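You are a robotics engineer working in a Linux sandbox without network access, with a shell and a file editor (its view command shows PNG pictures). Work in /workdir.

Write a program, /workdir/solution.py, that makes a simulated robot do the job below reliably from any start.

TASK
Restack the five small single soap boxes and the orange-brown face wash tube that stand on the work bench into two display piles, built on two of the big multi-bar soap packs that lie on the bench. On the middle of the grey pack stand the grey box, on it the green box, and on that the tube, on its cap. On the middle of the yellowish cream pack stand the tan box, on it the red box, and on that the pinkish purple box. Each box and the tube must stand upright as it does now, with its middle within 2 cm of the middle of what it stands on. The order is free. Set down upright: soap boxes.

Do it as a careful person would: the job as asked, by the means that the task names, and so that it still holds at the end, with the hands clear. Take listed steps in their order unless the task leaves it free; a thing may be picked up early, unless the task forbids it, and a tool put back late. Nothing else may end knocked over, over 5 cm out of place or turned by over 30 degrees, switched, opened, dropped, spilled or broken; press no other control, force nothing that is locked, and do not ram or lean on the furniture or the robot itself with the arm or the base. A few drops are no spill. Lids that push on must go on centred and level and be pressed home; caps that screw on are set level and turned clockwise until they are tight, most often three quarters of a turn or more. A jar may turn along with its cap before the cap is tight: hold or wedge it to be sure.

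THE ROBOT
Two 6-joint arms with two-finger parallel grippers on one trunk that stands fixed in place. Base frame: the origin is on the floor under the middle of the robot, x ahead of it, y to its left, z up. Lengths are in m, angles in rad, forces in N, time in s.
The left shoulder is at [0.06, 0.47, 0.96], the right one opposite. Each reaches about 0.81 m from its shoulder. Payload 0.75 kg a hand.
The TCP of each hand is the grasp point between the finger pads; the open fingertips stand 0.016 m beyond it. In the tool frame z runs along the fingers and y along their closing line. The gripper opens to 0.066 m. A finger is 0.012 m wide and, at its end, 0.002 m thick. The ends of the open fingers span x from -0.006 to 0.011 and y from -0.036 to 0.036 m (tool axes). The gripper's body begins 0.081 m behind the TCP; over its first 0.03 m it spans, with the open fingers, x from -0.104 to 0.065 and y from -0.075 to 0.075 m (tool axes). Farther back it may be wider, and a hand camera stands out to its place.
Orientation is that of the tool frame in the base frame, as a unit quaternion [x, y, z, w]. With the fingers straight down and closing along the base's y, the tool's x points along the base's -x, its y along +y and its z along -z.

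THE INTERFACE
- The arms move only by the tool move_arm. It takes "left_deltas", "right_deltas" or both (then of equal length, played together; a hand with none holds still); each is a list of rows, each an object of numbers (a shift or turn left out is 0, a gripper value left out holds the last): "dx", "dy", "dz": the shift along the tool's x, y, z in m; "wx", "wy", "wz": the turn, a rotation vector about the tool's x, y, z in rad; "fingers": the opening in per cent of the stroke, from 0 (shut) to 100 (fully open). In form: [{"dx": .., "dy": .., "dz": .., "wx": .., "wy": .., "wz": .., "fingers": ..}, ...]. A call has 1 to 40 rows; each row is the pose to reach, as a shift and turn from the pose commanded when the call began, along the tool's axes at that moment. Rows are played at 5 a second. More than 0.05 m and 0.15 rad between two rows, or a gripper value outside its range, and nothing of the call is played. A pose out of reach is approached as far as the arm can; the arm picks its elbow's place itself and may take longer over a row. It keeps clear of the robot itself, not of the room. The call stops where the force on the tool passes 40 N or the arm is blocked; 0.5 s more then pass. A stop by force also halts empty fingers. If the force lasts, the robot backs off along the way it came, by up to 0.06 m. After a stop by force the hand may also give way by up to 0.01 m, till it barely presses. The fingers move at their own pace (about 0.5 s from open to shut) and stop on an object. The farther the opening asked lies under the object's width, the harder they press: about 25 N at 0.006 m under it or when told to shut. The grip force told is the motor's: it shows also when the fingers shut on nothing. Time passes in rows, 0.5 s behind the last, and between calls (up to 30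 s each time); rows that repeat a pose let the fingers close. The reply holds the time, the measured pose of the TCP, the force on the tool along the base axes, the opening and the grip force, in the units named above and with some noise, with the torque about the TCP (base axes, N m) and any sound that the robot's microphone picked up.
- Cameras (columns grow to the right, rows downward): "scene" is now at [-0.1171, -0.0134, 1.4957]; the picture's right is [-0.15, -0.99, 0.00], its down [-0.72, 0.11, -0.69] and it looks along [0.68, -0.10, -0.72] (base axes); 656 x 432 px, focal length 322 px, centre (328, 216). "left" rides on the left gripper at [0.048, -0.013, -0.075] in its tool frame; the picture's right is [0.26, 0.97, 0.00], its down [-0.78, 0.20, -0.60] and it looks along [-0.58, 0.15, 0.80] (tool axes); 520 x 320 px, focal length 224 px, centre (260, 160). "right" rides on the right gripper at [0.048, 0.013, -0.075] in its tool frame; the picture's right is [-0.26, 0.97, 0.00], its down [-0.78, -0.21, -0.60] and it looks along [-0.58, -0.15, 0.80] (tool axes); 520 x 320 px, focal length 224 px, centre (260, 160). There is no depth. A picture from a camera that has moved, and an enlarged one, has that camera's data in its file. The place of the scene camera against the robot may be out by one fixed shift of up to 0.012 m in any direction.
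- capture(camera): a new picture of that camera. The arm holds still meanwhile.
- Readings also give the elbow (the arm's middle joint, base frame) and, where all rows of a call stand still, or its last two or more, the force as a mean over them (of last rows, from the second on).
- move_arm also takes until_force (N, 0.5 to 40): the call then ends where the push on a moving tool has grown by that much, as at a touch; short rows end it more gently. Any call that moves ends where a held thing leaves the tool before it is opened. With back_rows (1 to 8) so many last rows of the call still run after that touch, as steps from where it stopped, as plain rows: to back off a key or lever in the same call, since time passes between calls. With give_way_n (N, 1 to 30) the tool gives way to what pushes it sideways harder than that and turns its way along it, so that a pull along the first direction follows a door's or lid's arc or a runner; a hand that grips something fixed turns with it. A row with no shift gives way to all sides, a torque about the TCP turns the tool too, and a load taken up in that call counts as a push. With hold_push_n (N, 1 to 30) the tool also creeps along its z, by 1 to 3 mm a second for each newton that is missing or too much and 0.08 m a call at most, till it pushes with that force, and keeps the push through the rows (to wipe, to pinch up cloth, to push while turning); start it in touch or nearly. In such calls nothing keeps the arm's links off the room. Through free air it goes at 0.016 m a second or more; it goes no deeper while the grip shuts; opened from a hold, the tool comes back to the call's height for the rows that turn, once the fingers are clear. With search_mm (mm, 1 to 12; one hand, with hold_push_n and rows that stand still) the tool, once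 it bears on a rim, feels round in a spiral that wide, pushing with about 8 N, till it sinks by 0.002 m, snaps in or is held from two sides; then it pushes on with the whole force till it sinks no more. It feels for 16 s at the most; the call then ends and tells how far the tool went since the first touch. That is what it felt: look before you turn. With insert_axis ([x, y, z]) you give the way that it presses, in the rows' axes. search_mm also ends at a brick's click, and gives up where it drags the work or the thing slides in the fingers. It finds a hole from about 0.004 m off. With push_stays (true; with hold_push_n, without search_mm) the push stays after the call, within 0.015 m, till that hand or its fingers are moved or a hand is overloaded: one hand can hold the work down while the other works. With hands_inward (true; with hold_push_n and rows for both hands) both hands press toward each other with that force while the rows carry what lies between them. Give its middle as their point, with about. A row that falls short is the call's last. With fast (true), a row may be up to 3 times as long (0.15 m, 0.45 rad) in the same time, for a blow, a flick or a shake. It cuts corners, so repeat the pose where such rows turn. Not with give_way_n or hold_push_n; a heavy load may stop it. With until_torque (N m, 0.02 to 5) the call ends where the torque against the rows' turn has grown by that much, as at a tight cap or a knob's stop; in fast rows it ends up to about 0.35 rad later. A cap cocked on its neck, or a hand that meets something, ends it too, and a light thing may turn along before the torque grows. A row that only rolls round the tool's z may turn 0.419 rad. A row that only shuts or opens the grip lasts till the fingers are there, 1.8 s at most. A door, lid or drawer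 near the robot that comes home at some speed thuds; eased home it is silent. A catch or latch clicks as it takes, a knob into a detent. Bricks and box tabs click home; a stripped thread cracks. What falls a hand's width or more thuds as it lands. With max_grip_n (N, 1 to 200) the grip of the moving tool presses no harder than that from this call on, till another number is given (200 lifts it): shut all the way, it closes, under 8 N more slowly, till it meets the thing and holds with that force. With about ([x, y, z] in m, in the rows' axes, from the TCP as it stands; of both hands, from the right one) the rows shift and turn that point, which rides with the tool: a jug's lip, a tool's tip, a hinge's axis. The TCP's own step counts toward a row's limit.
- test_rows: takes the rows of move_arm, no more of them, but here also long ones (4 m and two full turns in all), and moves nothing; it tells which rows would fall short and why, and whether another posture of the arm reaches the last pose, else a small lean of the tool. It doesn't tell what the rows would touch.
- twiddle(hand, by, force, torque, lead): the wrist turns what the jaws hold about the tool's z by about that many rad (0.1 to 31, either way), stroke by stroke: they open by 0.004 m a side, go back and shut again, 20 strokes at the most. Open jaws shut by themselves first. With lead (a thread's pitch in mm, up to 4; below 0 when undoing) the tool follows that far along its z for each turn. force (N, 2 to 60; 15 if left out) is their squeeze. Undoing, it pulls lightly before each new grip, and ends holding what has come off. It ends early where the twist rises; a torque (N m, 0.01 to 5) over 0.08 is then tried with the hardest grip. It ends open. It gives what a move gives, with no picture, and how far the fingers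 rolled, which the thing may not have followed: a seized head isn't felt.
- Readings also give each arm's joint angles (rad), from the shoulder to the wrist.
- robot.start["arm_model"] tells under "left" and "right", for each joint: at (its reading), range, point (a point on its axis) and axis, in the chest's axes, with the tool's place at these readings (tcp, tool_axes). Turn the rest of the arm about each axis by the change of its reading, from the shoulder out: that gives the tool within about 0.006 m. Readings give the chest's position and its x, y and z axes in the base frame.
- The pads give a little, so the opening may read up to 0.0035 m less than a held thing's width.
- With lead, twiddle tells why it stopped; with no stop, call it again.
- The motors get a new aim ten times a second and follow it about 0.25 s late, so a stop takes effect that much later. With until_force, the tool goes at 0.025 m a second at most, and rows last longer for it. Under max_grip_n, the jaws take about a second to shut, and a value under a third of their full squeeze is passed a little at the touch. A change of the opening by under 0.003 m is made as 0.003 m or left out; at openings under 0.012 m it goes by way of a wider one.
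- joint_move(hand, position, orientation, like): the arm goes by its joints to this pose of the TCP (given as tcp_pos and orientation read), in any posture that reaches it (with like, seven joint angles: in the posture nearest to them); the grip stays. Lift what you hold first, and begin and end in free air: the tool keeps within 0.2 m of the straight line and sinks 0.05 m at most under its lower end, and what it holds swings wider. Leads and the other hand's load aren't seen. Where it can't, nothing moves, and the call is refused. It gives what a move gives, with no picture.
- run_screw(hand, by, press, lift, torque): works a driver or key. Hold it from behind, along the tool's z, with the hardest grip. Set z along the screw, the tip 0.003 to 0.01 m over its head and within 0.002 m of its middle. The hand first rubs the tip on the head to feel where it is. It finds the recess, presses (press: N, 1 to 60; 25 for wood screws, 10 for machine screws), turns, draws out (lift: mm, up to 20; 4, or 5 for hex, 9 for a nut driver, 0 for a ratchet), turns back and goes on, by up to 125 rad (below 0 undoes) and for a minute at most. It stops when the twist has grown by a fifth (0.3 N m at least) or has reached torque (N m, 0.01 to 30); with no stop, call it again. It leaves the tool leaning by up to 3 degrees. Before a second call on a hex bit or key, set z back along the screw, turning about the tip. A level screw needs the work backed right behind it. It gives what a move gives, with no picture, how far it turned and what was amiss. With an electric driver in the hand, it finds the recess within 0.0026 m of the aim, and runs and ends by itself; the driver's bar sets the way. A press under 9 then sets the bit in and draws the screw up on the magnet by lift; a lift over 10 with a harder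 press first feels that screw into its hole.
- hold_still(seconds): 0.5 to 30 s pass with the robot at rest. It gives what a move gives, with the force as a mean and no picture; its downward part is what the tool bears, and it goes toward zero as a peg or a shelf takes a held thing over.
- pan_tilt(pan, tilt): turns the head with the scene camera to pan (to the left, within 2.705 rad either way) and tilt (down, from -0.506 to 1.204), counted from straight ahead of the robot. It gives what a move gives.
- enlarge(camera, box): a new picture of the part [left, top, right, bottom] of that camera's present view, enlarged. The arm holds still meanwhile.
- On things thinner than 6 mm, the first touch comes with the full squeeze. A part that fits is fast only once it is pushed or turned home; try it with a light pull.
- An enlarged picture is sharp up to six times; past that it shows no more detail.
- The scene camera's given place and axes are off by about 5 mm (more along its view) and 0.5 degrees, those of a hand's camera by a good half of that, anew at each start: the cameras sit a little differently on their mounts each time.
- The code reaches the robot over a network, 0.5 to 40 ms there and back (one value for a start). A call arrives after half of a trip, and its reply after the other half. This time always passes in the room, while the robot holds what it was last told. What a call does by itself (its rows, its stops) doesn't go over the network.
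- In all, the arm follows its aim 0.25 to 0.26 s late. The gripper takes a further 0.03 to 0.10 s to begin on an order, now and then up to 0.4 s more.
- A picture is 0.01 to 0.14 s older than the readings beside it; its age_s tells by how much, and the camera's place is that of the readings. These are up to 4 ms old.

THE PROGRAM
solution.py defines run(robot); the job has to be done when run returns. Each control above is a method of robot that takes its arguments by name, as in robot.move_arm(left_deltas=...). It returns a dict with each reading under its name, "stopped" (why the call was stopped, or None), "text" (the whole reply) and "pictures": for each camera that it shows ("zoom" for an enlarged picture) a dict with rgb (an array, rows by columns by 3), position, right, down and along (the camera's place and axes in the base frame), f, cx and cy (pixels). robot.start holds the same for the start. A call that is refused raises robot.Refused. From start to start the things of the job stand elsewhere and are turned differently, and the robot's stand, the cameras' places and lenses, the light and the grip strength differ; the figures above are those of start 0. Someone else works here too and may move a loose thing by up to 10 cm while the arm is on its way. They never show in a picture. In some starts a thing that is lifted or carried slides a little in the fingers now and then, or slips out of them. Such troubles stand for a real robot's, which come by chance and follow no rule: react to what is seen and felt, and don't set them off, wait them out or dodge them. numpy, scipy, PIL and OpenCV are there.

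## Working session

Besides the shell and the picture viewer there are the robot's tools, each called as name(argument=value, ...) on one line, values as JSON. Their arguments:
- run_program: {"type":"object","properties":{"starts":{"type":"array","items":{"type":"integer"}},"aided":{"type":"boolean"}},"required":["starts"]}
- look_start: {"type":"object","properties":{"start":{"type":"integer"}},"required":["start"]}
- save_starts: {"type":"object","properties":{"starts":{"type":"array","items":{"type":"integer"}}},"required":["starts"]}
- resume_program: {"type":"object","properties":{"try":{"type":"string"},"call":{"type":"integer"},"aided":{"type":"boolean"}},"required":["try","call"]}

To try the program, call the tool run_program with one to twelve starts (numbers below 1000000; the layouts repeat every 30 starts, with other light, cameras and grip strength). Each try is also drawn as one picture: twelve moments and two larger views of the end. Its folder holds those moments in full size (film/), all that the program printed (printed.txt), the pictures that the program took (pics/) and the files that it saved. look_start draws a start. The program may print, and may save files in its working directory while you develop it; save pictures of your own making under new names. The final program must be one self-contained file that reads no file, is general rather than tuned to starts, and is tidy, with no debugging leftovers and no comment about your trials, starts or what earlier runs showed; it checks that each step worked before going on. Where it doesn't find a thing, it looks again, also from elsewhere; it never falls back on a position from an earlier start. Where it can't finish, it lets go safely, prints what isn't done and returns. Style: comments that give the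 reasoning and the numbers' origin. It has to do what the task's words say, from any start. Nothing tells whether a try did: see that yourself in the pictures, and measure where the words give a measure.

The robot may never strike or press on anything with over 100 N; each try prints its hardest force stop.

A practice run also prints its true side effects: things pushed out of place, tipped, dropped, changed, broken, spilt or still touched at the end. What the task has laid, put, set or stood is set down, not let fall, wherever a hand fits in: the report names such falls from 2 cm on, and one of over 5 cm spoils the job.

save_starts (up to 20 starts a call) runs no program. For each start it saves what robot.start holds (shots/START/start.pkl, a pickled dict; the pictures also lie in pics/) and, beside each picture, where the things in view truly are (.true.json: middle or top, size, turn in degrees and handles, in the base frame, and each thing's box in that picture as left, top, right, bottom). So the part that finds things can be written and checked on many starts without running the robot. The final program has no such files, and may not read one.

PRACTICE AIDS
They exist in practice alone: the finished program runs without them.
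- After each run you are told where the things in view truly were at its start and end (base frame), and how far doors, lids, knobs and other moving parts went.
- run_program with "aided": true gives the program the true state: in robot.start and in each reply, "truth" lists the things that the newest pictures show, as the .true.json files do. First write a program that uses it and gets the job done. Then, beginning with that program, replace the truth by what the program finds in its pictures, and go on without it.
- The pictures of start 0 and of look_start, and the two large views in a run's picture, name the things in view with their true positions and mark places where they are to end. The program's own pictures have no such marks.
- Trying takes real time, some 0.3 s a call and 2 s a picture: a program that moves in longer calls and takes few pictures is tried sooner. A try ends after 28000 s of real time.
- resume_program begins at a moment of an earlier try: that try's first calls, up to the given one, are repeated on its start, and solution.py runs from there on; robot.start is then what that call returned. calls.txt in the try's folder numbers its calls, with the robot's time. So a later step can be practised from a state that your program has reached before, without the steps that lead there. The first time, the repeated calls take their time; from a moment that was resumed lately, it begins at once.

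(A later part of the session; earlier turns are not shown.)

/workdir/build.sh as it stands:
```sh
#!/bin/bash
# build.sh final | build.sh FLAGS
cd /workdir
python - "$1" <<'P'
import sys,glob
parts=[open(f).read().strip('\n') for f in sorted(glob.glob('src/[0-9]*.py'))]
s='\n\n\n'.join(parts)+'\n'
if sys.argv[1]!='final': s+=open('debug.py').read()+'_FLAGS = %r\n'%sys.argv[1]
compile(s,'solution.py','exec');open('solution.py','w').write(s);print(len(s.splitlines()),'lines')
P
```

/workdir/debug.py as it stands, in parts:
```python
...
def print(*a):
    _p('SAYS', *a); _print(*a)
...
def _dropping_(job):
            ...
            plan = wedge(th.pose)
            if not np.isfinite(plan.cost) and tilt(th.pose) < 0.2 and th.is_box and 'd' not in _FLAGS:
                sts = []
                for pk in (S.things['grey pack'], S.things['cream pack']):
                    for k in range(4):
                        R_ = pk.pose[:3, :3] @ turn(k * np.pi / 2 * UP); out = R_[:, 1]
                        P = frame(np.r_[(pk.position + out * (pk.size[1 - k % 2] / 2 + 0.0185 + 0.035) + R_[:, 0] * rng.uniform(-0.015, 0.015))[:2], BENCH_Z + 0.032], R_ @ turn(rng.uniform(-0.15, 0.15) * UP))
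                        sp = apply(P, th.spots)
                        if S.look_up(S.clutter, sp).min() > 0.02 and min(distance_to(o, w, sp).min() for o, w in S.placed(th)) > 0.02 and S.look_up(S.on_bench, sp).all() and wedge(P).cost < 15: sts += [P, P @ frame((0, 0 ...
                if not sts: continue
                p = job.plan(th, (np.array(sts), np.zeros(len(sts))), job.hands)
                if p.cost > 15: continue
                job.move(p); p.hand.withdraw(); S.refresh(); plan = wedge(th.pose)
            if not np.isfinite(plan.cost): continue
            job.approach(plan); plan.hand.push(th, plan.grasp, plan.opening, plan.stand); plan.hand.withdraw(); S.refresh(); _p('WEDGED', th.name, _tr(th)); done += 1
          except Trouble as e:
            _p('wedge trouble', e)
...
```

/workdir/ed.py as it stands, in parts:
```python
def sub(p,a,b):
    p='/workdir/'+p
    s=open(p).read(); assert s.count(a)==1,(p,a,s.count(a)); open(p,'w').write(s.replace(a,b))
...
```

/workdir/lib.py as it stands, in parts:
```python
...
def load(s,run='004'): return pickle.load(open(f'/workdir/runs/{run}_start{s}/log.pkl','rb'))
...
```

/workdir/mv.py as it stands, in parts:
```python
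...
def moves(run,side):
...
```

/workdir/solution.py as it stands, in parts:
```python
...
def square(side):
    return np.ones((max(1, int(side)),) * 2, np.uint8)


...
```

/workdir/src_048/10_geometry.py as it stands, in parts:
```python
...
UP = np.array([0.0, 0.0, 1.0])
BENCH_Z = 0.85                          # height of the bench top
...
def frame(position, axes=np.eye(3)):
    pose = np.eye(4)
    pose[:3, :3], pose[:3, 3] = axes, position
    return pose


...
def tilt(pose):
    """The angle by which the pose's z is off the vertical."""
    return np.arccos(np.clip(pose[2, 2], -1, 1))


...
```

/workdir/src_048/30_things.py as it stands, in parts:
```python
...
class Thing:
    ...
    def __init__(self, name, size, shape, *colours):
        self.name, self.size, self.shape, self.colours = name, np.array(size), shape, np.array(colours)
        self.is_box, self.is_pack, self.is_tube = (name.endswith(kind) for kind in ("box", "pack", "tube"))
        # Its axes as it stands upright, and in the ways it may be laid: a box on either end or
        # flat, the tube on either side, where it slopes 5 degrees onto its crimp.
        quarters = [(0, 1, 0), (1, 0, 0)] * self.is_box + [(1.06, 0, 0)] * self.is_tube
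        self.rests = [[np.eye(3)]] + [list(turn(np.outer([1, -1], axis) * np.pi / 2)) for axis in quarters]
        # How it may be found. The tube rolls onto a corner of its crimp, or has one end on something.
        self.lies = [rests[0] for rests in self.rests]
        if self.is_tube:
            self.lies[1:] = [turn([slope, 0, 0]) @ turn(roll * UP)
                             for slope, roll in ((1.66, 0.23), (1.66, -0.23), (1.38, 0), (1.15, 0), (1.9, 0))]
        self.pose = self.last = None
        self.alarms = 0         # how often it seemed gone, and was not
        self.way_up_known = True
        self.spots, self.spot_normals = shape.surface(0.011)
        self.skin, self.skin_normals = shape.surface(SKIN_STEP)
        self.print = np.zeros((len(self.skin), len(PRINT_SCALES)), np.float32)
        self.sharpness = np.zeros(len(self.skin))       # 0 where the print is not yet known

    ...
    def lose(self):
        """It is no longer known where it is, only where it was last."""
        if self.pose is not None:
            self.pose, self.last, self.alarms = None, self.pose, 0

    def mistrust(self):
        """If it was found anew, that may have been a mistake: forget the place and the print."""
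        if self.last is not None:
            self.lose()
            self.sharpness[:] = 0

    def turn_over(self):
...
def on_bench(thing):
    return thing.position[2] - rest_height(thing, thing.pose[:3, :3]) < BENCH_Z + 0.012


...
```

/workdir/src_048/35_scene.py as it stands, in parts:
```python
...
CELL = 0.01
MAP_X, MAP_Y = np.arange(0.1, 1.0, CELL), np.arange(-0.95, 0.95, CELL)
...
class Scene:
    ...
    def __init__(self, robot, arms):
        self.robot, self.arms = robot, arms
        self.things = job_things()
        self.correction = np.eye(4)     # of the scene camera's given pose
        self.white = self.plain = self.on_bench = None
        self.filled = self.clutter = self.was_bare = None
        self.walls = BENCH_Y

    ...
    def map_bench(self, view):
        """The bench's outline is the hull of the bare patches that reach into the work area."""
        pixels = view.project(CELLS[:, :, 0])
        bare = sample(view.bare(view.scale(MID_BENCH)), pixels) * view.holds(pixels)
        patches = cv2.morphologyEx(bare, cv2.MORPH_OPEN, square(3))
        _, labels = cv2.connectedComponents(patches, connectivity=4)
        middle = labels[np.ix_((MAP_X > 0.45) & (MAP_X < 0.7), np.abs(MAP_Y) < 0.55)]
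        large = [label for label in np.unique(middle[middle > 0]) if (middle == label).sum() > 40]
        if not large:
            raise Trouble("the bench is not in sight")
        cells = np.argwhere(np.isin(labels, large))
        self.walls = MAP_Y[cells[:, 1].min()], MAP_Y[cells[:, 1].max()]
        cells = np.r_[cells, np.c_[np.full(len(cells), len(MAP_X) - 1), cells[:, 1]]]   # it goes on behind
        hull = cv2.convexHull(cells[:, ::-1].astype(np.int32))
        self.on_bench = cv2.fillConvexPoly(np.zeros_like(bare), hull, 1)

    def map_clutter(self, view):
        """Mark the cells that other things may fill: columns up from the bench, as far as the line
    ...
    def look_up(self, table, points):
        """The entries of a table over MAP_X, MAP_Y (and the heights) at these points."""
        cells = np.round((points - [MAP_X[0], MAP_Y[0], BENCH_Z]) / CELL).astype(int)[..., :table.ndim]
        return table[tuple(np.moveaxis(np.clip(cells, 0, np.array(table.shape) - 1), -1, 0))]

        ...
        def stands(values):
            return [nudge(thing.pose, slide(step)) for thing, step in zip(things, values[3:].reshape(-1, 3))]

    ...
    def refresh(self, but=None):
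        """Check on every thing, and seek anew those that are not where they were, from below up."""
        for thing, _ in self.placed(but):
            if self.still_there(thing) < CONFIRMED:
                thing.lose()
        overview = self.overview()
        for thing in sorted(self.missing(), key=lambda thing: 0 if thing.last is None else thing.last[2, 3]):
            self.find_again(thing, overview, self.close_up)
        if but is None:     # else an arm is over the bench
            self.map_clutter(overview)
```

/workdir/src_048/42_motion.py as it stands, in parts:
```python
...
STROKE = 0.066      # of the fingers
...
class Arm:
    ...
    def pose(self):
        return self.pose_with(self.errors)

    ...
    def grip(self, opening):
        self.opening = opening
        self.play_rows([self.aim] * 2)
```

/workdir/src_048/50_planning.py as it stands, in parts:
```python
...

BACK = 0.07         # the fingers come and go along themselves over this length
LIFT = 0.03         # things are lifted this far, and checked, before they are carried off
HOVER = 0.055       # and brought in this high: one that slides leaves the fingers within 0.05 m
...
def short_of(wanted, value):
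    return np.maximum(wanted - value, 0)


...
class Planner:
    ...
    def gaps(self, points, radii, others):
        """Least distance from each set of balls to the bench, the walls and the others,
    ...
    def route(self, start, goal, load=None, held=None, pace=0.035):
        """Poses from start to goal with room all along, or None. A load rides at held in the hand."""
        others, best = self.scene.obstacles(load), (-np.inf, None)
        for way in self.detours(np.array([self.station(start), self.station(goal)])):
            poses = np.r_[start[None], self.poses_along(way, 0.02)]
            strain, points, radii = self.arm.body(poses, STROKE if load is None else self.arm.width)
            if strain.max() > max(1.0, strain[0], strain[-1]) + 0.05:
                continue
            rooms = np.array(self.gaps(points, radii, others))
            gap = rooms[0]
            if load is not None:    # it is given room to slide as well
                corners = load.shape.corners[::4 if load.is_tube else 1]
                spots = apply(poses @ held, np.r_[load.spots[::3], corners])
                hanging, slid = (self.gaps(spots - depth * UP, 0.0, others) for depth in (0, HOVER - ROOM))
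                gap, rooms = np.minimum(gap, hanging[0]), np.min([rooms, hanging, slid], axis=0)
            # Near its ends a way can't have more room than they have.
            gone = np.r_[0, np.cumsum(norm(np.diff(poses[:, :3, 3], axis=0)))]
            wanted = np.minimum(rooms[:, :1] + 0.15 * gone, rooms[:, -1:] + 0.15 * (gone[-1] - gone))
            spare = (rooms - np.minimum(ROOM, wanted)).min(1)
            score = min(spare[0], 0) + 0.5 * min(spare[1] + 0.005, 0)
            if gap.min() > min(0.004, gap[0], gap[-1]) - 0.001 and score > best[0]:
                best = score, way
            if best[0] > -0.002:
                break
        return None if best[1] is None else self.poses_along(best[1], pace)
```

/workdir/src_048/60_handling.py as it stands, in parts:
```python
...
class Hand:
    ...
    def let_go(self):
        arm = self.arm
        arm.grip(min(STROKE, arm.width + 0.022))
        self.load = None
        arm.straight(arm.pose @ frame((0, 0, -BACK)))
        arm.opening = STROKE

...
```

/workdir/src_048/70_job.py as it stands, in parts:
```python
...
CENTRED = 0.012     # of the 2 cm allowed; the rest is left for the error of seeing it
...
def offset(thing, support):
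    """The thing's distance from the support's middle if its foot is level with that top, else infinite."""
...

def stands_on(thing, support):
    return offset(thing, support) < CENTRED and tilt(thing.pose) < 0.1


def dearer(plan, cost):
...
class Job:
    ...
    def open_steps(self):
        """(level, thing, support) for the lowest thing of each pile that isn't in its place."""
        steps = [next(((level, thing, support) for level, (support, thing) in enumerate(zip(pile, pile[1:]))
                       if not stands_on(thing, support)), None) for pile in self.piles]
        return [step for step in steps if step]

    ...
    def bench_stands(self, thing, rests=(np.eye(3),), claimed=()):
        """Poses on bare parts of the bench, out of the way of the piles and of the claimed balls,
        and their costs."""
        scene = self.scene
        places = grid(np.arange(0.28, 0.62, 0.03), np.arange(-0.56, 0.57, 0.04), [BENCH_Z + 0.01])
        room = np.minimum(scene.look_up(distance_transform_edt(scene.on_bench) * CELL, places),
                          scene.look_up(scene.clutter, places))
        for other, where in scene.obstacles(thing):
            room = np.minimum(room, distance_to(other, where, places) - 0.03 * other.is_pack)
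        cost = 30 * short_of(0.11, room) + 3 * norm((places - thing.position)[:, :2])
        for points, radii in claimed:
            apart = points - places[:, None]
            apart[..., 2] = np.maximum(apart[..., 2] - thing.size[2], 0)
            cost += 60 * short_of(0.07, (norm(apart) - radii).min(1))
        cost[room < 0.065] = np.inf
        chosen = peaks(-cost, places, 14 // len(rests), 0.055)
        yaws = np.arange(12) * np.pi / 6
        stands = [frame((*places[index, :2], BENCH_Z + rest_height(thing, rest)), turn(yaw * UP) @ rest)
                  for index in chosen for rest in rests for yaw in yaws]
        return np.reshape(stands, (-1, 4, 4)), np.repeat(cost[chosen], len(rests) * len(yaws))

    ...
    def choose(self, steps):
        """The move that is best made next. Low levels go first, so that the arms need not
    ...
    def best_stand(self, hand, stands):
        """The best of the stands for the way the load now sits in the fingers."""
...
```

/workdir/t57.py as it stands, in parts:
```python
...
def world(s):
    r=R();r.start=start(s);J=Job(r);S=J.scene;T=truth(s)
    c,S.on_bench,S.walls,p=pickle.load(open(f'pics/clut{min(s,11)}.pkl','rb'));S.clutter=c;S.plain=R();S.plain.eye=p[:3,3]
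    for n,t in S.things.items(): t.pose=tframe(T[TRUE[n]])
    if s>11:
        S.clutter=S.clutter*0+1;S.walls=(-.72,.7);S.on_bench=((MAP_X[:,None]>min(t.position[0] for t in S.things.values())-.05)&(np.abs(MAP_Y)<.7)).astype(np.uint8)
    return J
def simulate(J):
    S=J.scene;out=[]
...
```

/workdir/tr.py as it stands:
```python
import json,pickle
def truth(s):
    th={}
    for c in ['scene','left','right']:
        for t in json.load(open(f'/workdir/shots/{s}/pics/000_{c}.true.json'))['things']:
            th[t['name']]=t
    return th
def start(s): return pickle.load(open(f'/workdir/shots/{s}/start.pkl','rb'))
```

```bash
cd /workdir && export OMP_NUM_THREADS=1 OPENBLAS_NUM_THREADS=1; cat t10.py | head -30; cat > t64.py <<'E'
# how near the front edge do loaded routes go
from t57 import *
import t57
def sim(J):
    S=J.scene;out=[]
    edge=MAP_X[np.argmax(S.on_bench[:,len(MAP_Y)//2]>0)]
    for h in J.hands: h.arm.width=.037
    for k in range(14):
        st=J.open_steps()
        if not st: return edge,out
        p=J.choose(st)
        if not np.isfinite(p.cost): return edge,out+['NONE']
        h,th=p.hand,p.thing;h.load=th;h.held=np.linalg.inv(p.grasp)
        stand=J.best_stand(h,p.stands);H0=th.pose@p.grasp;H1=stand@p.grasp
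        t0=time.time();rt=h.planner.route(frame(LIFT*UP)@H0,frame(HOVER*UP)@H1,th,h.held,0.025);dt=time.time()-t0
        if rt is None: out.append('C')
        else:
            L=(rt@h.held)[:,:3,3]
            out.append('%s%s %2.0f/%2.0f z%2.0f n%d %.1fs'%(th.name[:3],'>' if len(p.stands[0])==48 else '_',L[:,0].min()*100,min(L[0,0],L[-1,0])*100,(L[:,2].max()-BENCH_Z)*100,len(rt),dt))
        h.load=None;th.pose=stand;J.moves[th]+=1
    return edge,out+['LOOP']
for s in map(int,sys.argv[1:]):
    e,o=sim(world(s));print('%2d edge %.2f'%(s,e),'|'.join(o),flush=True)
E
./build.sh final; (python t64.py 0 1 2 3 4 5 > a.txt &  python t64.py 6 7 8 9 10 11 > b.txt; wait); cat a.txt b.txt
```

```text
# survey against stored pictures: zooms are cut from the stored close-ups
from lib import *
import time,sys
CAM=pickle.load(open('cam2.pkl','rb'));np.set_printoptions(suppress=True,linewidth=200,precision=1)
class Fake:
    def __init__(s,L): s.L=L
    def pan_tilt(s,**k):pass
    def hold_still(s,**k):pass
    def capture(s,**k):return s.L[2][1]
    def enlarge(s,camera,box):
        c=s.L[2][1]['pictures']['scene'];k=656/(box[2]-box[0]);o=dict(c,f=c['f']*k,cx=(c['cx']-box[0])*k,cy=(c['cy']-box[1])*k)
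        out=np.zeros((432,656,3),np.uint8)
        for p in [c]+[r['pictures']['zoom'] for t,r,_ in s.L if t=='tile' or (t.startswith('obj') and k>3)]:
            a=o['f']/p['f'];M=np.array([[a,0,o['cx']-.5-a*(p['cx']-.5)],[0,a,o['cy']-.5-a*(p['cy']-.5)]])
            cv2.warpAffine(p['rgb'],M,(656,432),out,cv2.INTER_CUBIC,cv2.BORDER_TRANSPARENT)
        return {'pictures':{'zoom':dict(o,rgb=out)}}
if __name__=='__main__':
  ims=[];SC={}
  for s in range(12):
    L=load(s);TR={t['name']:t for t in L[2][1]['truth']};S=Scene(Fake(L),[]);t0=time.time();S.aim_head();S.first_survey()
    C=CAM[s]@np.linalg.inv(S.plain.pose)
    E=np.array([(C@t.pose-tframe(TR[TRUE[n]]))[:3,3]*1e3 if t.pose is not None else [999]*3 for n,t in S.things.items()])
    print(s,'err z',E[:,2].mean().round(1),'tilt %.2f'%np.degrees(tilt(C)),'max',np.abs(E-E.mean(0)).max().round(1),np.round(S.walls,2).tolist(),'%.0fs'%(time.time()-t0))
    h=(S.clutter<0).sum(2);im=np.dstack([np.clip(h*20,0,255),S.on_bench*60+150*np.any([distance_to(t,p,CELLS[:,:,2])<0 for t,p in S.placed()],0),S.was_bare*80]).astype(np.uint8)[::-1,::-1];ims.append(im.copy())
  mont(ims,'pics/a.png',4,2.5)
2187 lines
 0 edge 0.34 tan> 47/47 z14 n18 0.1s|red> 54/54 z21 n22 0.0s|pur> 44/44 z27 n38 0.2s|gre> 38/38 z17 n23 0.1s|gre> 44/45 z21 n20 0.1s|tub> 48/49 z33 n41 0.0s
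 1 edge 0.28 gre> 37/38 z15 n16 0.1s|tan> 39/39 z14 n17 0.1s|gre> 46/48 z21 n35 0.1s|red> 40/40 z21 n20 0.1s|pur> 40/40 z27 n26 0.1s|tub> 48/48 z33 n30 0.1s
 2 edge 0.34 tan> 37/37 z14 n19 0.1s|gre> 38/38 z15 n33 0.1s|gre> 45/46 z25 n39 0.2s|red_ 43/43 z 9 n15 0.0s|red> 43/43 z21 n22 0.0s|pur_ 49/49 z 9 n13 0.0s|pur> 49/49 z27 n31 0.1s|tub> 46/46 z33 n16 0.2s
 3 edge 0.39 gre> 48/48 z15 n15 0.1s|gre> 53/53 z21 n32 0.1s|tan_ 45/46 z16 n32 0.2s|tan> 49/49 z16 n31 0.0s|red> 42/42 z21 n25 0.0s|pur_ 49/49 z 9 n13 0.0s|pur> 49/49 z27 n31 0.1s|tub> 54/61 z33 n28 0.1s
 4 edge 0.34 gre> 39/39 z15 n13 0.1s|tan> 42/42 z14 n17 0.1s|gre> 44/44 z21 n34 0.1s|red> 43/43 z21 n33 0.1s|pur> 50/50 z27 n24 0.1s|tub> 50/50 z33 n36 0.1s
 5 edge 0.31 gre> 38/38 z15 n16 0.0s|tan> 31/31 z14 n19 0.1s|gre> 33/35 z21 n22 0.1s|red> 50/50 z21 n34 0.1s|pur> 38/38 z27 n32 0.1s|tub> 44/44 z37 n39 0.0s
 6 edge 0.29 gre> 35/35 z17 n37 0.1s|gre> 43/43 z21 n17 0.1s|tan> 35/35 z14 n13 0.0s|red> 34/36 z21 n45 0.2s|pur> 39/46 z27 n27 0.1s|tub> 51/51 z33 n36 0.0s
 7 edge 0.29 gre> 37/37 z15 n14 0.0s|tan> 32/32 z14 n17 0.0s|gre> 26/39 z28 n54 0.6s|red> 32/32 z21 n26 0.1s|pur> 44/44 z27 n36 0.1s|tub> 48/48 z33 n38 0.0s
 8 edge 0.40 gre> 45/45 z15 n16 0.0s|tan> 42/42 z14 n17 0.0s|red> 58/58 z21 n24 0.1s|pur> 49/49 z27 n36 0.1s|gre_ 44/44 z 9 n17 0.0s|gre> 49/49 z21 n27 0.1s|tub> 53/53 z37 n38 0.0s
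 9 edge 0.30 gre> 34/44 z15 n22 1.2s|tan> 39/39 z14 n16 0.0s|gre> 34/34 z21 n17 0.0s|red> 36/36 z21 n22 0.1s|pur> 47/50 z27 n35 0.2s|tub> 39/44 z33 n28 0.1s
10 edge 0.29 gre> 31/31 z15 n36 0.1s|tan> 31/31 z16 n19 0.1s|gre> 31/31 z21 n24 0.1s|red> 40/40 z21 n17 0.1s|pur_ 40/40 z 9 n40 0.1s|pur> 40/40 z27 n29 0.1s|tub> 42/42 z33 n24 0.1s
11 edge 0.33 gre> 38/38 z15 n18 0.1s|tan> 53/53 z14 n21 0.0s|gre> 40/40 z21 n17 0.1s|red> 43/44 z21 n32 0.2s|pur> 43/54 z27 n36 0.1s|tub> 52/52 z37 n34 0.0s
```

```bash
cd /workdir && export OMP_NUM_THREADS=1 OPENBLAS_NUM_THREADS=1; python - <<'E'
from ed import *
sub('src/30_things.py',"""        self.way_up_known = True
        self.spots""","""        self.way_up_known = True
        self.fell = False       # it slipped out of the fingers and has not been set down since
        self.spots""")
sub('src/30_things.py','''        if self.last is not None:
            self.lose()
            self.sharpness[:] = 0
''','''        if self.last is not None:
            self.lose()
            self.sharpness[:], self.fell = 0, False
''')
sub('src/60_handling.py',"""            thing.lose()
            self.load = None
""","""            thing.lose()
            thing.fell, self.load = True, None
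""")
sub('src/60_handling.py',"""        arm.grip(min(STROKE, arm.width + 0.022))
        self.load = None
""","""        arm.grip(min(STROKE, arm.width + 0.022))
        self.load.fell, self.load = False, None
""")
sub('src/70_job.py','''def stands_on(thing, support):
    return offset(thing, support) < CENTRED and tilt(thing.pose) < 0.1
''','''def stands_on(thing, support):
    """One that fell into its place doesn't count: it is taken up again and set down."""
    return offset(thing, support) < CENTRED and tilt(thing.pose) < 0.1 and not thing.fell
''')
sub('src/35_scene.py',"""        self.white = self.plain = self.on_bench = None
""","""        self.white = self.plain = self.on_bench = self.inland = None
""")
sub('src/35_scene.py','''        """The bench's outline is the hull of the bare patches that reach into the work area."""
''','''        """The bench's outline is the hull of the bare patches that reach into the work area.
        inland tells how far each place lies within it."""
''')
sub('src/35_scene.py',"""        self.on_bench = cv2.fillConvexPoly(np.zeros_like(bare), hull, 1)
""","""        self.on_bench = cv2.fillConvexPoly(np.zeros_like(bare), hull, 1)
        self.inland = (distance_transform_edt(self.on_bench) - distance_transform_edt(1 - self.on_bench)) * CELL
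""")
sub('src/70_job.py',"""        room = np.minimum(scene.look_up(distance_transform_edt(scene.on_bench) * CELL, places),
                          scene.look_up(scene.clutter, places))
""","""        room = np.minimum(scene.look_up(scene.inland, places), scene.look_up(scene.clutter, places))
""")
sub('src/50_planning.py',"""            gap = rooms[0]
            if load is not None:    # it is given room to slide as well
""","""            gap, brink = rooms[0], 0.0
            if load is not None:    # it is given room to slide as well
""")
sub('src/50_planning.py',"""                gap, rooms = np.minimum(gap, hanging[0]), np.min([rooms, hanging, slid], axis=0)
""","""                gap, rooms = np.minimum(gap, hanging[0]), np.min([rooms, hanging, slid], axis=0)
                # What slips out should land on the bench, with room to tumble over twice.
                inland = self.scene.look_up(self.scene.inland, (poses @ held)[:, :3, 3])
                brink = short_of(min(inland[0], inland[-1], 0.14), inland.min())
""")
sub('src/50_planning.py',"""            score = min(spare[0], 0) + 0.5 * min(spare[1] + 0.005, 0)
""","""            score = min(spare[0], 0) + 0.5 * min(spare[1] + 0.005, 0) - 0.1 * brink
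""")
sub('t57.py',"""    return J
def simulate""","""    S.inland=(distance_transform_edt(S.on_bench)-distance_transform_edt(1-S.on_bench))*CELL
    return J
def simulate""")
E
./build.sh final; (python t64.py 0 1 2 3 4 5 > a.txt &  python t64.py 6 7 8 9 10 11 > b.txt; wait); cat a.txt b.txt; grep -n "on_bench" src/*.py
```

```text
2193 lines
 0 edge 0.34 tan> 47/47 z14 n18 0.1s|red> 54/54 z21 n22 0.1s|pur> 44/44 z27 n38 0.2s|gre> 38/38 z17 n23 0.1s|gre> 44/45 z21 n20 0.0s|tub> 48/49 z33 n41 0.0s
 1 edge 0.28 gre> 37/38 z15 n16 0.1s|tan> 39/39 z14 n17 0.0s|gre> 46/48 z21 n35 0.1s|red> 40/40 z21 n20 0.1s|pur> 40/40 z27 n26 0.1s|tub> 48/48 z33 n30 0.1s
 2 edge 0.34 tan> 37/37 z14 n19 0.1s|gre> 38/38 z15 n33 0.1s|gre> 45/46 z25 n39 0.2s|red_ 43/43 z 9 n15 0.0s|red> 43/43 z21 n22 0.1s|pur_ 49/49 z 9 n13 0.0s|pur> 49/49 z27 n31 0.1s|tub> 46/46 z33 n16 0.2s
 3 edge 0.39 gre> 48/48 z15 n15 0.0s|gre> 53/53 z21 n32 0.1s|tan_ 45/46 z16 n32 0.2s|tan> 49/49 z16 n31 0.0s|red> 42/42 z21 n25 0.1s|pur_ 49/49 z 9 n13 0.0s|pur> 49/49 z27 n31 0.1s|tub> 54/61 z33 n28 0.1s
 4 edge 0.34 gre> 39/39 z15 n13 0.1s|tan> 42/42 z14 n17 0.1s|gre> 44/44 z21 n34 0.1s|red> 43/43 z21 n33 0.1s|pur> 50/50 z27 n24 0.1s|tub> 50/50 z33 n36 0.1s
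 5 edge 0.31 gre> 38/38 z15 n16 0.0s|tan> 31/31 z14 n19 0.1s|gre> 34/35 z21 n20 0.1s|red> 50/50 z21 n34 0.1s|pur> 38/38 z27 n32 0.1s|tub> 44/44 z37 n39 0.0s
 6 edge 0.29 gre> 35/35 z17 n37 0.2s|gre> 43/43 z21 n17 0.1s|tan> 35/35 z14 n13 0.0s|red> 35/36 z21 n42 0.3s|pur> 46/46 z27 n27 0.1s|tub> 51/51 z33 n36 0.0s
 7 edge 0.29 gre> 37/37 z15 n14 0.0s|tan> 32/32 z14 n17 0.0s|gre> 33/39 z25 n48 1.5s|red> 32/32 z21 n26 0.1s|pur> 44/44 z27 n36 0.1s|tub> 48/48 z33 n38 0.0s
 8 edge 0.40 gre> 45/45 z15 n16 0.0s|tan> 42/42 z14 n17 0.1s|red> 58/58 z21 n24 0.0s|pur> 49/49 z27 n36 0.1s|gre_ 44/44 z 9 n17 0.0s|gre> 49/49 z21 n27 0.1s|tub> 53/53 z37 n38 0.0s
 9 edge 0.30 gre> 44/44 z15 n15 1.3s|tan> 39/39 z14 n16 0.0s|gre> 34/34 z21 n17 0.0s|red> 36/36 z21 n22 0.1s|pur> 47/50 z27 n35 0.1s|tub> 44/44 z33 n29 0.2s
10 edge 0.29 gre> 31/31 z15 n36 0.1s|tan> 31/31 z16 n19 0.1s|gre> 31/31 z21 n24 0.1s|red> 40/40 z21 n17 0.1s|pur_ 40/40 z 9 n40 0.1s|pur> 40/40 z27 n29 0.1s|tub> 42/42 z33 n24 0.1s
11 edge 0.33 gre> 38/38 z15 n18 0.0s|tan> 53/53 z14 n21 0.0s|gre> 40/40 z21 n17 0.1s|red> 43/44 z21 n32 0.2s|pur> 54/54 z27 n36 0.1s|tub> 52/52 z37 n34 0.0s
src/30_things.py:295:def on_bench(thing):
src/35_scene.py:18:        self.white = self.plain = self.on_bench = self.inland = None
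src/35_scene.py:86:        self.on_bench = cv2.fillConvexPoly(np.zeros_like(bare), hull, 1)
src/35_scene.py:87:        self.inland = (distance_transform_edt(self.on_bench) - distance_transform_edt(1 - self.on_bench)) * CELL
src/35_scene.py:95:        room = cv2.erode(self.on_bench, square(7)) > 0
src/35_scene.py:136:        return places[self.look_up(self.on_bench, places) > 0]
src/70_job.py:47:        return [thing for thing, _ in self.scene.placed() if on_bench(thing) and not thing.is_pack]
src/70_job.py:182:            free = (gaps > min(gaps[0], 0.004) - 0.004) & scene.look_up(scene.on_bench, spots).all(1)
```

```bash
cd /workdir && export OMP_NUM_THREADS=1 OPENBLAS_NUM_THREADS=1; python - <<'E'
from ed import *
sub('src/35_scene.py',"""        self.white = self.plain = self.on_bench = self.inland = None
""","""        self.white = self.plain = self.inland = None
""")
sub('src/35_scene.py',"""        self.on_bench = cv2.fillConvexPoly(np.zeros_like(bare), hull, 1)
        self.inland = (distance_transform_edt(self.on_bench) - distance_transform_edt(1 - self.on_bench)) * CELL
""","""        inside = cv2.fillConvexPoly(np.zeros_like(bare), hull, 1)
        self.inland = (distance_transform_edt(inside) - distance_transform_edt(1 - inside)) * CELL
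""")
sub('src/35_scene.py',"room = cv2.erode(self.on_bench, square(7)) > 0","room = self.inland > 0.035")
sub('src/35_scene.py',"self.look_up(self.on_bench, places) > 0","self.look_up(self.inland, places) > 0")
sub('src/70_job.py',"""            free = (gaps > min(gaps[0], 0.004) - 0.004) & scene.look_up(scene.on_bench, spots).all(1)
""","""            free = (gaps > min(gaps[0], 0.004) - 0.004) & (scene.look_up(scene.inland, spots) > 0).all(1)
""")
sub('src/50_planning.py',"- 0.1 * brink","- 0.05 * brink")
sub('debug.py',"S.look_up(S.on_bench, sp).all()","(S.look_up(S.inland, sp) > 0).all()")
E
./build.sh final; sed -i 's/^            if gap.min() > min(0.004, gap\[0\], gap\[-1\]) - 0.001 and score > best\[0\]:/&\n                if load is not None: LOG[:] = [np.round(spare*1e3), round(brink*100), round(gap.min()*1e3)]/; s/^BACK = 0.07 /LOG=[]\n&/' solution.py; sed -i "s/len(rt),dt))/len(rt),dt)+str(LOG)*(LOG[0].min()<-3 or LOG[1]>2))/" t64.py; grep -n "import" lib.py | head; (python t64.py 0 1 2 3 4 5 > a.txt &  python t64.py 6 7 8 9 10 11 > b.txt; wait); cat a.txt b.txt
```

```text
2193 lines
1:import glob,pickle
3:from mont import montTraceback (most recent call last):
  File "/workdir/t64.py", line 23, in <module>
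    e,o=sim(world(s));print('%2d edge %.2f'%(s,e),'|'.join(o),flush=True)
        ~~~^^^^^^^^^^
  File "/workdir/t64.py", line 19, in sim
    out.append('%s%s %2.0f/%2.0f z%2.0f n%d %.1fs'%(th.name[:3],'>' if len(p.stands[0])==48 else '_',L[:,0].min()*100,min(L[0,0],L[-1,0])*100,(L[:,2].max()-BENCH_Z)*100,len(rt),dt)+str(LOG)*(LOG[0].min()<-3 or LOG[1]>2))
                                                                                                                                                                                         ^^^
NameError: name 'LOG' is not defined
Traceback (most recent call last):
  File "/workdir/t64.py", line 23, in <module>
    e,o=sim(world(s));print('%2d edge %.2f'%(s,e),'|'.join(o),flush=True)
        ~~~^^^^^^^^^^
  File "/workdir/t64.py", line 19, in sim
    out.append('%s%s %2.0f/%2.0f z%2.0f n%d %.1fs'%(th.name[:3],'>' if len(p.stands[0])==48 else '_',L[:,0].min()*100,min(L[0,0],L[-1,0])*100,(L[:,2].max()-BENCH_Z)*100,len(rt),dt)+str(LOG)*(LOG[0].min()<-3 or LOG[1]>2))
                                                                                                                                                                                         ^^^
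NameError: name 'LOG' is not defined
```

```bash
cd /workdir && export OMP_NUM_THREADS=1 OPENBLAS_NUM_THREADS=1; cat lib.py | head -8; sed -i 's/^BACK = 0.07 /LOG=[]\n&/' src/50_planning.py;  sed -i 's/^            if gap.min() > min(0.004, gap\[0\], gap\[-1\]) - 0.001 and score > best\[0\]:/&\n                if load is not None: LOG[:] = [np.round(spare*1e3), round(brink*100), round(gap.min()*1e3)]/' src/50_planning.py;  (python t64.py 0 1 2 3 4 5 > a.txt &  python t64.py 6 7 8 9 10 11 > b.txt; wait); cat a.txt b.txt; sed -i '/LOG/d' src/50_planning.py; diff src/50_planning.py src_048/50_planning.py
```

```text
import glob,pickle
for _f in sorted(glob.glob('/workdir/src/[0-9]*.py')): exec(compile(open(_f).read(),_f,'exec'))
from mont import mont
def load(s,run='004'): return pickle.load(open(f'/workdir/runs/{run}_start{s}/log.pkl','rb'))
def tframe(t): return frame(t['centre'],turn([0,0,np.radians(t['yaw'])]))
def draw(view,shape,T,img,col=(0,255,0)):
    P,D,_=shape.edges(T,view.eye,0.002)
    for u,v in view.project(apply(T,P)):
 0 edge 0.34 tan> 47/47 z14 n18 0.1s|red> 54/54 z21 n22 0.0s|pur> 44/44 z27 n38 0.2s|gre> 38/38 z17 n23 0.1s|gre> 44/45 z21 n20 0.1s|tub> 48/49 z33 n41 0.0s
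 1 edge 0.28 gre> 37/38 z15 n16 0.1s|tan> 39/39 z14 n17 0.0s|gre> 46/48 z21 n35 0.1s|red> 40/40 z21 n20 0.0s|pur> 40/40 z27 n26 0.1s|tub> 48/48 z33 n30 0.1s
 2 edge 0.34 tan> 37/37 z14 n19 0.0s|gre> 38/38 z15 n33 0.1s|gre> 45/46 z25 n39 0.2s|red_ 43/43 z 9 n15 0.0s|red> 43/43 z21 n22 0.0s|pur_ 49/49 z 9 n13 0.0s|pur> 49/49 z27 n31 0.1s|tub> 46/46 z33 n16 0.2s
 3 edge 0.39 gre> 48/48 z15 n15 0.0s|gre> 53/53 z21 n32 0.1s|tan_ 45/46 z16 n32 0.4s|tan> 49/49 z16 n31 0.0s|red> 42/42 z21 n25 0.1s|pur_ 49/49 z 9 n13 0.0s|pur> 49/49 z27 n31 0.1s|tub> 54/61 z33 n28 0.1s
 4 edge 0.34 gre> 39/39 z15 n13 0.1s|tan> 42/42 z14 n17 0.0s|gre> 44/44 z21 n34 0.1s|red> 43/43 z21 n33 0.1s|pur> 50/50 z27 n24 0.1s|tub> 50/50 z33 n36 0.1s
 5 edge 0.31 gre> 38/38 z15 n16 0.0s|tan> 31/31 z14 n19 0.0s|gre> 33/35 z21 n22 0.0s|red> 50/50 z21 n34 0.1s|pur> 38/38 z27 n32 0.1s|tub> 44/44 z37 n39 0.1s
 6 edge 0.29 gre> 35/35 z17 n37 0.1s|gre> 43/43 z21 n17 0.1s|tan> 35/35 z14 n13 0.0s|red> 34/36 z21 n45 0.3s|pur> 46/46 z27 n27 0.1s|tub> 51/51 z33 n36 0.0s
193c193
<             gap, brink = rooms[0], 0.0
---
>             gap = rooms[0]
199,201d198
<                 # What slips out should land on the bench, with room to tumble over twice.
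<                 inland = self.scene.look_up(self.scene.inland, (poses @ held)[:, :3, 3])
<                 brink = short_of(min(inland[0], inland[-1], 0.14), inland.min())
206c203
<             score = min(spare[0], 0) + 0.5 * min(spare[1] + 0.005, 0) - 0.05 * brink
---
>             score = min(spare[0], 0) + 0.5 * min(spare[1] + 0.005, 0)Traceback (most recent call last):
  File "/workdir/t64.py", line 23, in <module>
    e,o=sim(world(s));print('%2d edge %.2f'%(s,e),'|'.join(o),flush=True)
        ~~~^^^^^^^^^^
  File "/workdir/t64.py", line 19, in sim
    out.append('%s%s %2.0f/%2.0f z%2.0f n%d %.1fs'%(th.name[:3],'>' if len(p.stands[0])==48 else '_',L[:,0].min()*100,min(L[0,0],L[-1,0])*100,(L[:,2].max()-BENCH_Z)*100,len(rt),dt)+str(LOG)*(LOG[0].min()<-3 or LOG[1]>2))
                                                                                                                                                                                     ~~~~~~~~^^~~~~~~~~~~~~~~~~~~~~~~~~~~~~
TypeError: can't multiply sequence by non-int of type 'numpy.bool'
```

```bash
cd /workdir && export OMP_NUM_THREADS=1 OPENBLAS_NUM_THREADS=1; sed -i 's/str(LOG)\*(LOG/str(LOG)*bool(LOG/' t64.py; sed -i 's/^BACK = 0.07 /LOG=[]\n&/' src/50_planning.py;  sed -i 's/^            if gap.min() > min(0.004, gap\[0\], gap\[-1\]) - 0.001 and score > best\[0\]:/&\n                if load is not None: LOG[:] = [np.round(spare*1e3), round(brink*100), round(gap.min()*1e3)]/' src/50_planning.py;  (python t64.py 7 8  > a.txt &  python t64.py 9 10 11 > b.txt; wait); cat a.txt b.txt; sed -i '/LOG/d' src/50_planning.py; grep -c LOG src/50_planning.py
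```

```text
 7 edge 0.29 gre> 37/37 z15 n14 0.0s|tan> 32/32 z14 n17 0.1s|gre> 26/39 z28 n54 2.1s[array([ 0., 53.]), 14, 35]|red> 32/32 z21 n26 0.1s|pur> 44/44 z27 n36 0.1s|tub> 48/48 z33 n38 0.0s[array([-0., -5.]), 0, 35]
 8 edge 0.40 gre> 45/45 z15 n16 0.0s|tan> 42/42 z14 n17 0.1s|red> 58/58 z21 n24 0.1s|pur> 49/49 z27 n36 0.1s|gre_ 44/44 z 9 n17 0.0s|gre> 49/49 z21 n27 0.1s|tub> 53/53 z37 n38 0.0s
 9 edge 0.30 gre> 44/44 z15 n15 1.6s[array([-10.,  47.]), 0, 13]|tan> 39/39 z14 n16 0.0s|gre> 34/34 z21 n17 0.0s|red> 36/36 z21 n22 0.1s|pur> 47/50 z27 n35 0.1s|tub> 44/44 z33 n29 0.1s
10 edge 0.29 gre> 31/31 z15 n36 0.2s|tan> 31/31 z16 n19 0.1s|gre> 31/31 z21 n24 0.2s|red> 40/40 z21 n17 0.1s|pur_ 40/40 z 9 n40 0.1s|pur> 40/40 z27 n29 0.1s|tub> 42/42 z33 n24 0.1s
11 edge 0.33 gre> 38/38 z15 n18 0.1s|tan> 53/53 z14 n21 0.0s|gre> 40/40 z21 n17 0.0s|red> 43/44 z21 n32 0.2s[array([ 0., -5.]), 1, 35]|pur> 43/54 z27 n36 0.1s[array([ 0., -1.]), 3, 35]|tub> 52/52 z37 n34 0.0s
0
```

```bash
cd /workdir && sed -i 's/- 0.05 \* brink/- 0.1 * brink/' src/50_planning.py && ./build.sh xf && awk 'length>110{print FILENAME": "FNR}' src/*.py
```

```text
2438 lines
```

run_program(starts=[192,196,37,69,66,71], aided=true)

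```text
start 192: the program ran to its end; ended at 481 s after 540 calls; force stops 0; side effects: none; picture: runs/049_start192/film.png
truly, at the start (base frame, m): menthol soap box middle [0.427, 0.17, 0.882], turned 90.0 degrees; dusty rose soap pack middle [0.532, 0.174, 0.879], turned -157.0 degrees; shea soap box middle [0.346, -0.061, 0.882], turned 90.0 degrees; dusty lemon soap pack middle [0.514, -0.081, 0.878], turned 47.0 degrees; aloe soap box middle [0.316, 0.168, 0.882], turned 90.0 degrees; tulsi soap box middle [0.419, -0.353, 0.882], turned 90.0 degrees; honey soap box middle [0.516, -0.305, 0.882], turned 90.0 degrees; clay face wash tube middle [0.425, 0.358, 0.935], turned 74.0 degrees
truly, at the end (base frame, m): menthol soap box middle [0.533, 0.171, 0.941], turned -52.0 degrees; dusty rose soap pack middle [0.532, 0.174, 0.879], turned -157.0 degrees; shea soap box middle [0.514, -0.078, 0.938], turned 78.0 degrees; dusty lemon soap pack middle [0.514, -0.081, 0.878], turned 47.0 degrees; aloe soap box middle [0.533, 0.17, 1.005], turned 127.0 degrees; tulsi soap box middle [0.517, -0.077, 1.002], turned 86.0 degrees; honey soap box middle [0.518, -0.078, 1.066], turned 55.0 degrees; clay face wash tube middle [0.534, 0.169, 1.122], turned -75.0 degrees
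truly, parts that move: stamp's sprung foot slides from 0 (shut) to 12 (open) mm: -0 at the start, -0 to -0 on the way, -0 at the end; scan key slides from 0 (shut) to 2 (open) mm: -0 at the start, -0 to -0 on the way, -0 at the end; kitchen scale tare button slides from 0 (shut) to 2 (open) mm: -0 at the start, -0 to -0 on the way, -0 at the end; spray bottle trigger turns from 0 (shut) to 20 (open) degrees: -0 at the start, -0 to -0 on the way, -0 at the end; print key slides from 0 (shut) to 2 (open) mm: -0 at the start, -0 to -0 on the way, -0 at the end; top pedestal drawer slides from 0 (shut) to 455 (open) mm: 0 at the start, 0 to 0 on the way, 0 at the end
Trouble: fumbled.
Trouble: fumbled.
Both piles stand.

start 196: the program ran to its end; ended at 509 s after 567 calls; force stops 0; side effects: none; picture: runs/049_start196/film.png
truly, at the start (base frame, m): menthol soap box middle [0.444, -0.034, 0.882], turned 90.0 degrees; dusty rose soap pack middle [0.514, 0.103, 0.879], turned 48.0 degrees; shea soap box middle [0.369, -0.048, 0.882], turned 90.0 degrees; dusty lemon soap pack middle [0.5, -0.152, 0.878], turned -92.0 degrees; aloe soap box middle [0.39, 0.262, 0.882], turned 90.0 degrees; tulsi soap box middle [0.405, -0.432, 0.882], turned 90.0 degrees; honey soap box middle [0.517, -0.353, 0.882], turned 90.0 degrees; clay face wash tube middle [0.425, 0.408, 0.935], turned -61.0 degrees; shelf care card middle [0.62, -0.32, 0.85], turned -90.0 degrees; sticky herbal soap pack middle [0.68, -0.13, 0.878], turned 90.0 degrees
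truly, at the end (base frame, m): menthol soap box middle [0.516, 0.101, 0.941], turned 100.0 degrees; dusty rose soap pack middle [0.514, 0.103, 0.879], turned 48.0 degrees; shea soap box middle [0.5, -0.152, 0.938], turned 80.0 degrees; dusty lemon soap pack middle [0.5, -0.152, 0.878], turned -93.0 degrees; aloe soap box middle [0.519, 0.1, 1.005], turned -64.0 degrees; tulsi soap box middle [0.504, -0.152, 1.002], turned -100.0 degrees; honey soap box middle [0.506, -0.152, 1.066], turned 58.0 degrees; clay face wash tube middle [0.516, 0.1, 1.122], turned 5.0 degrees
truly, parts that move: stamp's sprung foot slides from 0 (shut) to 12 (open) mm: -0 at the start, -0 to -0 on the way, -0 at the end; label printer lid turns from 0 (shut) to 105 (open) degrees: -0 at the start, -0 to -0 on the way, -0 at the end; spray bottle trigger turns from 0 (shut) to 20 (open) degrees: -0 at the start, -0 to -0 on the way, -0 at the end; kitchen scale tare button slides from 0 (shut) to 2 (open) mm: -0 at the start, -0 to -0 on the way, -0 at the end; scan key slides from 0 (shut) to 2 (open) mm: -0 at the start, -0 to -0 on the way, -0 at the end; print key slides from 0 (shut) to 2 (open) mm: -0 at the start, -0 to -0 on the way, -0 at the end; top pedestal drawer slides from 0 (shut) to 455 (open) mm: 0 at the start, 0 to 0 on the way, 0 at the end
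Trouble: fumbled.
Trouble: the left arm fell short (stopped in row 6 (left hand): the held thing left the tool; the commanded pose is now the measured one).
Both piles stand.

start 37: the program ran to its end; ended at 490 s after 541 calls; force stops 0; side effects: none; picture: runs/049_start37/film.png
truly, at the start (base frame, m): menthol soap box middle [0.367, 0.015, 0.882], turned 90.0 degrees; dusty rose soap pack middle [0.476, 0.051, 0.879], turned 115.0 degrees; shea soap box middle [0.321, -0.178, 0.882], turned 90.0 degrees; dusty lemon soap pack middle [0.488, -0.132, 0.878], turned 22.0 degrees; aloe soap box middle [0.392, 0.293, 0.882], turned 90.0 degrees; tulsi soap box middle [0.318, -0.373, 0.882], turned 90.0 degrees; honey soap box middle [0.436, -0.391, 0.882], turned 90.0 degrees; clay face wash tube middle [0.476, 0.358, 0.935], turned 67.0 degrees; shelf care card middle [0.62, -0.32, 0.85], turned -90.0 degrees; sticky herbal soap pack middle [0.68, -0.13, 0.878], turned 90.0 degrees
truly, at the end (base frame, m): menthol soap box middle [0.477, 0.053, 0.941], turned 62.0 degrees; dusty rose soap pack middle [0.476, 0.051, 0.879], turned 115.0 degrees; shea soap box middle [0.488, -0.132, 0.938], turned -143.0 degrees; dusty lemon soap pack middle [0.488, -0.132, 0.878], turned 22.0 degrees; aloe soap box middle [0.478, 0.052, 1.005], turned -51.0 degrees; tulsi soap box middle [0.492, -0.132, 1.002], turned -128.0 degrees; honey soap box middle [0.498, -0.133, 1.066], turned 60.0 degrees; clay face wash tube middle [0.48, 0.051, 1.122], turned -88.0 degrees
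truly, parts that move: stamp's sprung foot slides from 0 (shut) to 12 (open) mm: -0 at the start, -0 to -0 on the way, -0 at the end; scan key slides from 0 (shut) to 2 (open) mm: -0 at the start, -0 to -0 on the way, -0 at the end; print key slides from 0 (shut) to 2 (open) mm: -0 at the start, -0 to -0 on the way, -0 at the end; kitchen scale tare button slides from 0 (shut) to 2 (open) mm: -0 at the start, -0 to -0 on the way, -0 at the end; top pedestal drawer slides from 0 (shut) to 455 (open) mm: 0 at the start, 0 to 0 on the way, 0 at the end; spray bottle trigger turns from 0 (shut) to 20 (open) degrees: -0 at the start, -0 to -0 on the way, -0 at the end
Trouble: fumbled.
Trouble: fumbled.
Both piles stand.

start 69: the program ran to its end; ended at 1071 s after 937 calls; force stops 0; side effects: aloe box was dropped, not set down; night box was dropped, not set down; picture: runs/049_start69/film.png
truly, at the start (base frame, m): menthol soap box middle [0.463, 0.02, 0.882], turned 90.0 degrees; dusty rose soap pack middle [0.444, 0.153, 0.879], turned 7.0 degrees; shea soap box middle [0.394, -0.071, 0.882], turned 90.0 degrees; dusty lemon soap pack middle [0.502, -0.137, 0.878], turned 165.0 degrees; aloe soap box middle [0.342, 0.218, 0.882], turned 90.0 degrees; tulsi soap box middle [0.361, -0.282, 0.882], turned 90.0 degrees; honey soap box middle [0.507, -0.362, 0.882], turned 90.0 degrees; clay face wash tube middle [0.445, 0.452, 0.935], turned 172.0 degrees
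truly, at the end (base frame, m): menthol soap box middle [0.444, 0.152, 0.941], turned -143.0 degrees; dusty rose soap pack middle [0.444, 0.153, 0.879], turned 7.0 degrees; shea soap box middle [0.5, -0.136, 0.938], turned -37.0 degrees; dusty lemon soap pack middle [0.502, -0.137, 0.878], turned 165.0 degrees; aloe soap box middle [0.443, 0.151, 1.005], turned -127.0 degrees; tulsi soap box middle [0.5, -0.135, 1.002], turned 90.0 degrees; honey soap box middle [0.499, -0.135, 1.066], turned -127.0 degrees; clay face wash tube middle [0.443, 0.153, 1.122], turned -164.0 degrees
truly, parts that move: stamp's sprung foot slides from 0 (shut) to 12 (open) mm: -0 at the start, -0 to -0 on the way, -0 at the end; print key slides from 0 (shut) to 2 (open) mm: -0 at the start, -0 to -0 on the way, -0 at the end; label printer lid turns from 0 (shut) to 105 (open) degrees: -0 at the start, -0 to -0 on the way, -0 at the end; scan key slides from 0 (shut) to 2 (open) mm: -0 at the start, -0 to -0 on the way, -0 at the end; kitchen scale tare button slides from 0 (shut) to 2 (open) mm: -0 at the start, -0 to -0 on the way, -0 at the end; spray bottle trigger turns from 0 (shut) to 20 (open) degrees: -0 at the start, -0 to -0 on the way, -0 at the end; top pedestal drawer slides from 0 (shut) to 455 (open) mm: 0 at the start, 0 to 0 on the way, 0 at the end
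Trouble: the left arm fell short (stopped in row 9 (left hand): the held thing left the tool; the commanded pose is now the measured one).
Trouble: fumbled.
Trouble: fumbled.
Trouble: the right arm fell short (stopped in row 6 (right hand): the held thing left the tool; the commanded pose is now the measured one).
Both piles stand.

start 66: the program ran to its end; ended at 474 s after 542 calls; force stops 0; side effects: none; picture: runs/049_start66/film.png
truly, at the start (base frame, m): menthol soap box middle [0.346, 0.163, 0.882], turned 90.0 degrees; dusty rose soap pack middle [0.54, 0.15, 0.879], turned 142.0 degrees; shea soap box middle [0.354, -0.096, 0.882], turned 90.0 degrees; dusty lemon soap pack middle [0.465, -0.083, 0.878], turned -35.0 degrees; aloe soap box middle [0.43, 0.189, 0.882], turned 90.0 degrees; tulsi soap box middle [0.365, -0.331, 0.882], turned 90.0 degrees; honey soap box middle [0.457, -0.426, 0.882], turned 90.0 degrees; clay face wash tube middle [0.513, 0.37, 0.935], turned -134.0 degrees; shelf care card middle [0.62, -0.32, 0.85], turned -90.0 degrees; sticky herbal soap pack middle [0.68, -0.13, 0.878], turned 90.0 degrees
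truly, at the end (base frame, m): menthol soap box middle [0.54, 0.147, 0.941], turned -52.0 degrees; dusty rose soap pack middle [0.54, 0.15, 0.879], turned 142.0 degrees; shea soap box middle [0.468, -0.083, 0.938], turned 109.0 degrees; dusty lemon soap pack middle [0.465, -0.083, 0.878], turned -35.0 degrees; aloe soap box middle [0.54, 0.147, 1.005], turned 112.0 degrees; tulsi soap box middle [0.469, -0.084, 1.002], turned -87.0 degrees; honey soap box middle [0.471, -0.083, 1.066], turned 86.0 degrees; clay face wash tube middle [0.542, 0.146, 1.122], turned 96.0 degrees
truly, parts that move: stamp's sprung foot slides from 0 (shut) to 12 (open) mm: -0 at the start, -0 to -0 on the way, -0 at the end; scan key slides from 0 (shut) to 2 (open) mm: -0 at the start, -0 to -0 on the way, -0 at the end; print key slides from 0 (shut) to 2 (open) mm: -0 at the start, -0 to -0 on the way, -0 at the end; spray bottle trigger turns from 0 (shut) to 20 (open) degrees: -0 at the start, -0 to -0 on the way, -0 at the end; kitchen scale tare button slides from 0 (shut) to 2 (open) mm: -0 at the start, -0 to -0 on the way, -0 at the end; label printer lid turns from 0 (shut) to 105 (open) degrees: -0 at the start, -0 to -0 on the way, -0 at the end; top pedestal drawer slides from 0 (shut) to 455 (open) mm: 0 at the start, 0 to 0 on the way, 0 at the end
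Trouble: fumbled.
Trouble: fumbled.
Both piles stand.

start 71: the program ran to its end; ended at 619 s after 620 calls; force stops 0; side effects: none; picture: runs/049_start71/film.png
truly, at the start (base frame, m): menthol soap box middle [0.384, 0.005, 0.882], turned 90.0 degrees; dusty rose soap pack middle [0.523, 0.144, 0.879], turned -79.0 degrees; shea soap box middle [0.527, -0.156, 0.882], turned 90.0 degrees; dusty lemon soap pack middle [0.565, -0.017, 0.878], turned 35.0 degrees; aloe soap box middle [0.397, 0.213, 0.882], turned 90.0 degrees; tulsi soap box middle [0.445, -0.301, 0.882], turned 90.0 degrees; honey soap box middle [0.538, -0.404, 0.882], turned 90.0 degrees; clay face wash tube middle [0.545, 0.275, 0.935], turned 6.0 degrees
truly, at the end (base frame, m): menthol soap box middle [0.522, 0.142, 0.941], turned 132.0 degrees; dusty rose soap pack middle [0.523, 0.144, 0.879], turned -79.0 degrees; shea soap box middle [0.565, -0.015, 0.938], turned -138.0 degrees; dusty lemon soap pack middle [0.565, -0.017, 0.878], turned 35.0 degrees; aloe soap box middle [0.522, 0.142, 1.005], turned 132.0 degrees; tulsi soap box middle [0.569, -0.014, 1.002], turned -131.0 degrees; honey soap box middle [0.572, -0.015, 1.066], turned 57.0 degrees; clay face wash tube middle [0.522, 0.141, 1.122], turned -78.0 degrees
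truly, parts that move: stamp's sprung foot slides from 0 (shut) to 12 (open) mm: -0 at the start, -0 to -0 on the way, -0 at the end; scan key slides from 0 (shut) to 2 (open) mm: -0 at the start, -0 to -0 on the way, -0 at the end; kitchen scale tare button slides from 0 (shut) to 2 (open) mm: -0 at the start, -0 to -0 on the way, -0 at the end; label printer lid turns from 0 (shut) to 105 (open) degrees: -0 at the start, -0 to -0 on the way, -0 at the end; top pedestal drawer slides from 0 (shut) to 455 (open) mm: 0 at the start, 0 to 0 on the way, 0 at the end; print key slides from 0 (shut) to 2 (open) mm: -0 at the start, -0 to -0 on the way, -0 at the end; spray bottle trigger turns from 0 (shut) to 20 (open) degrees: -0 at the start, -0 to -0 on the way, -0 at the end
Trouble: fumbled.
Trouble: fumbled.
Both piles stand.
```

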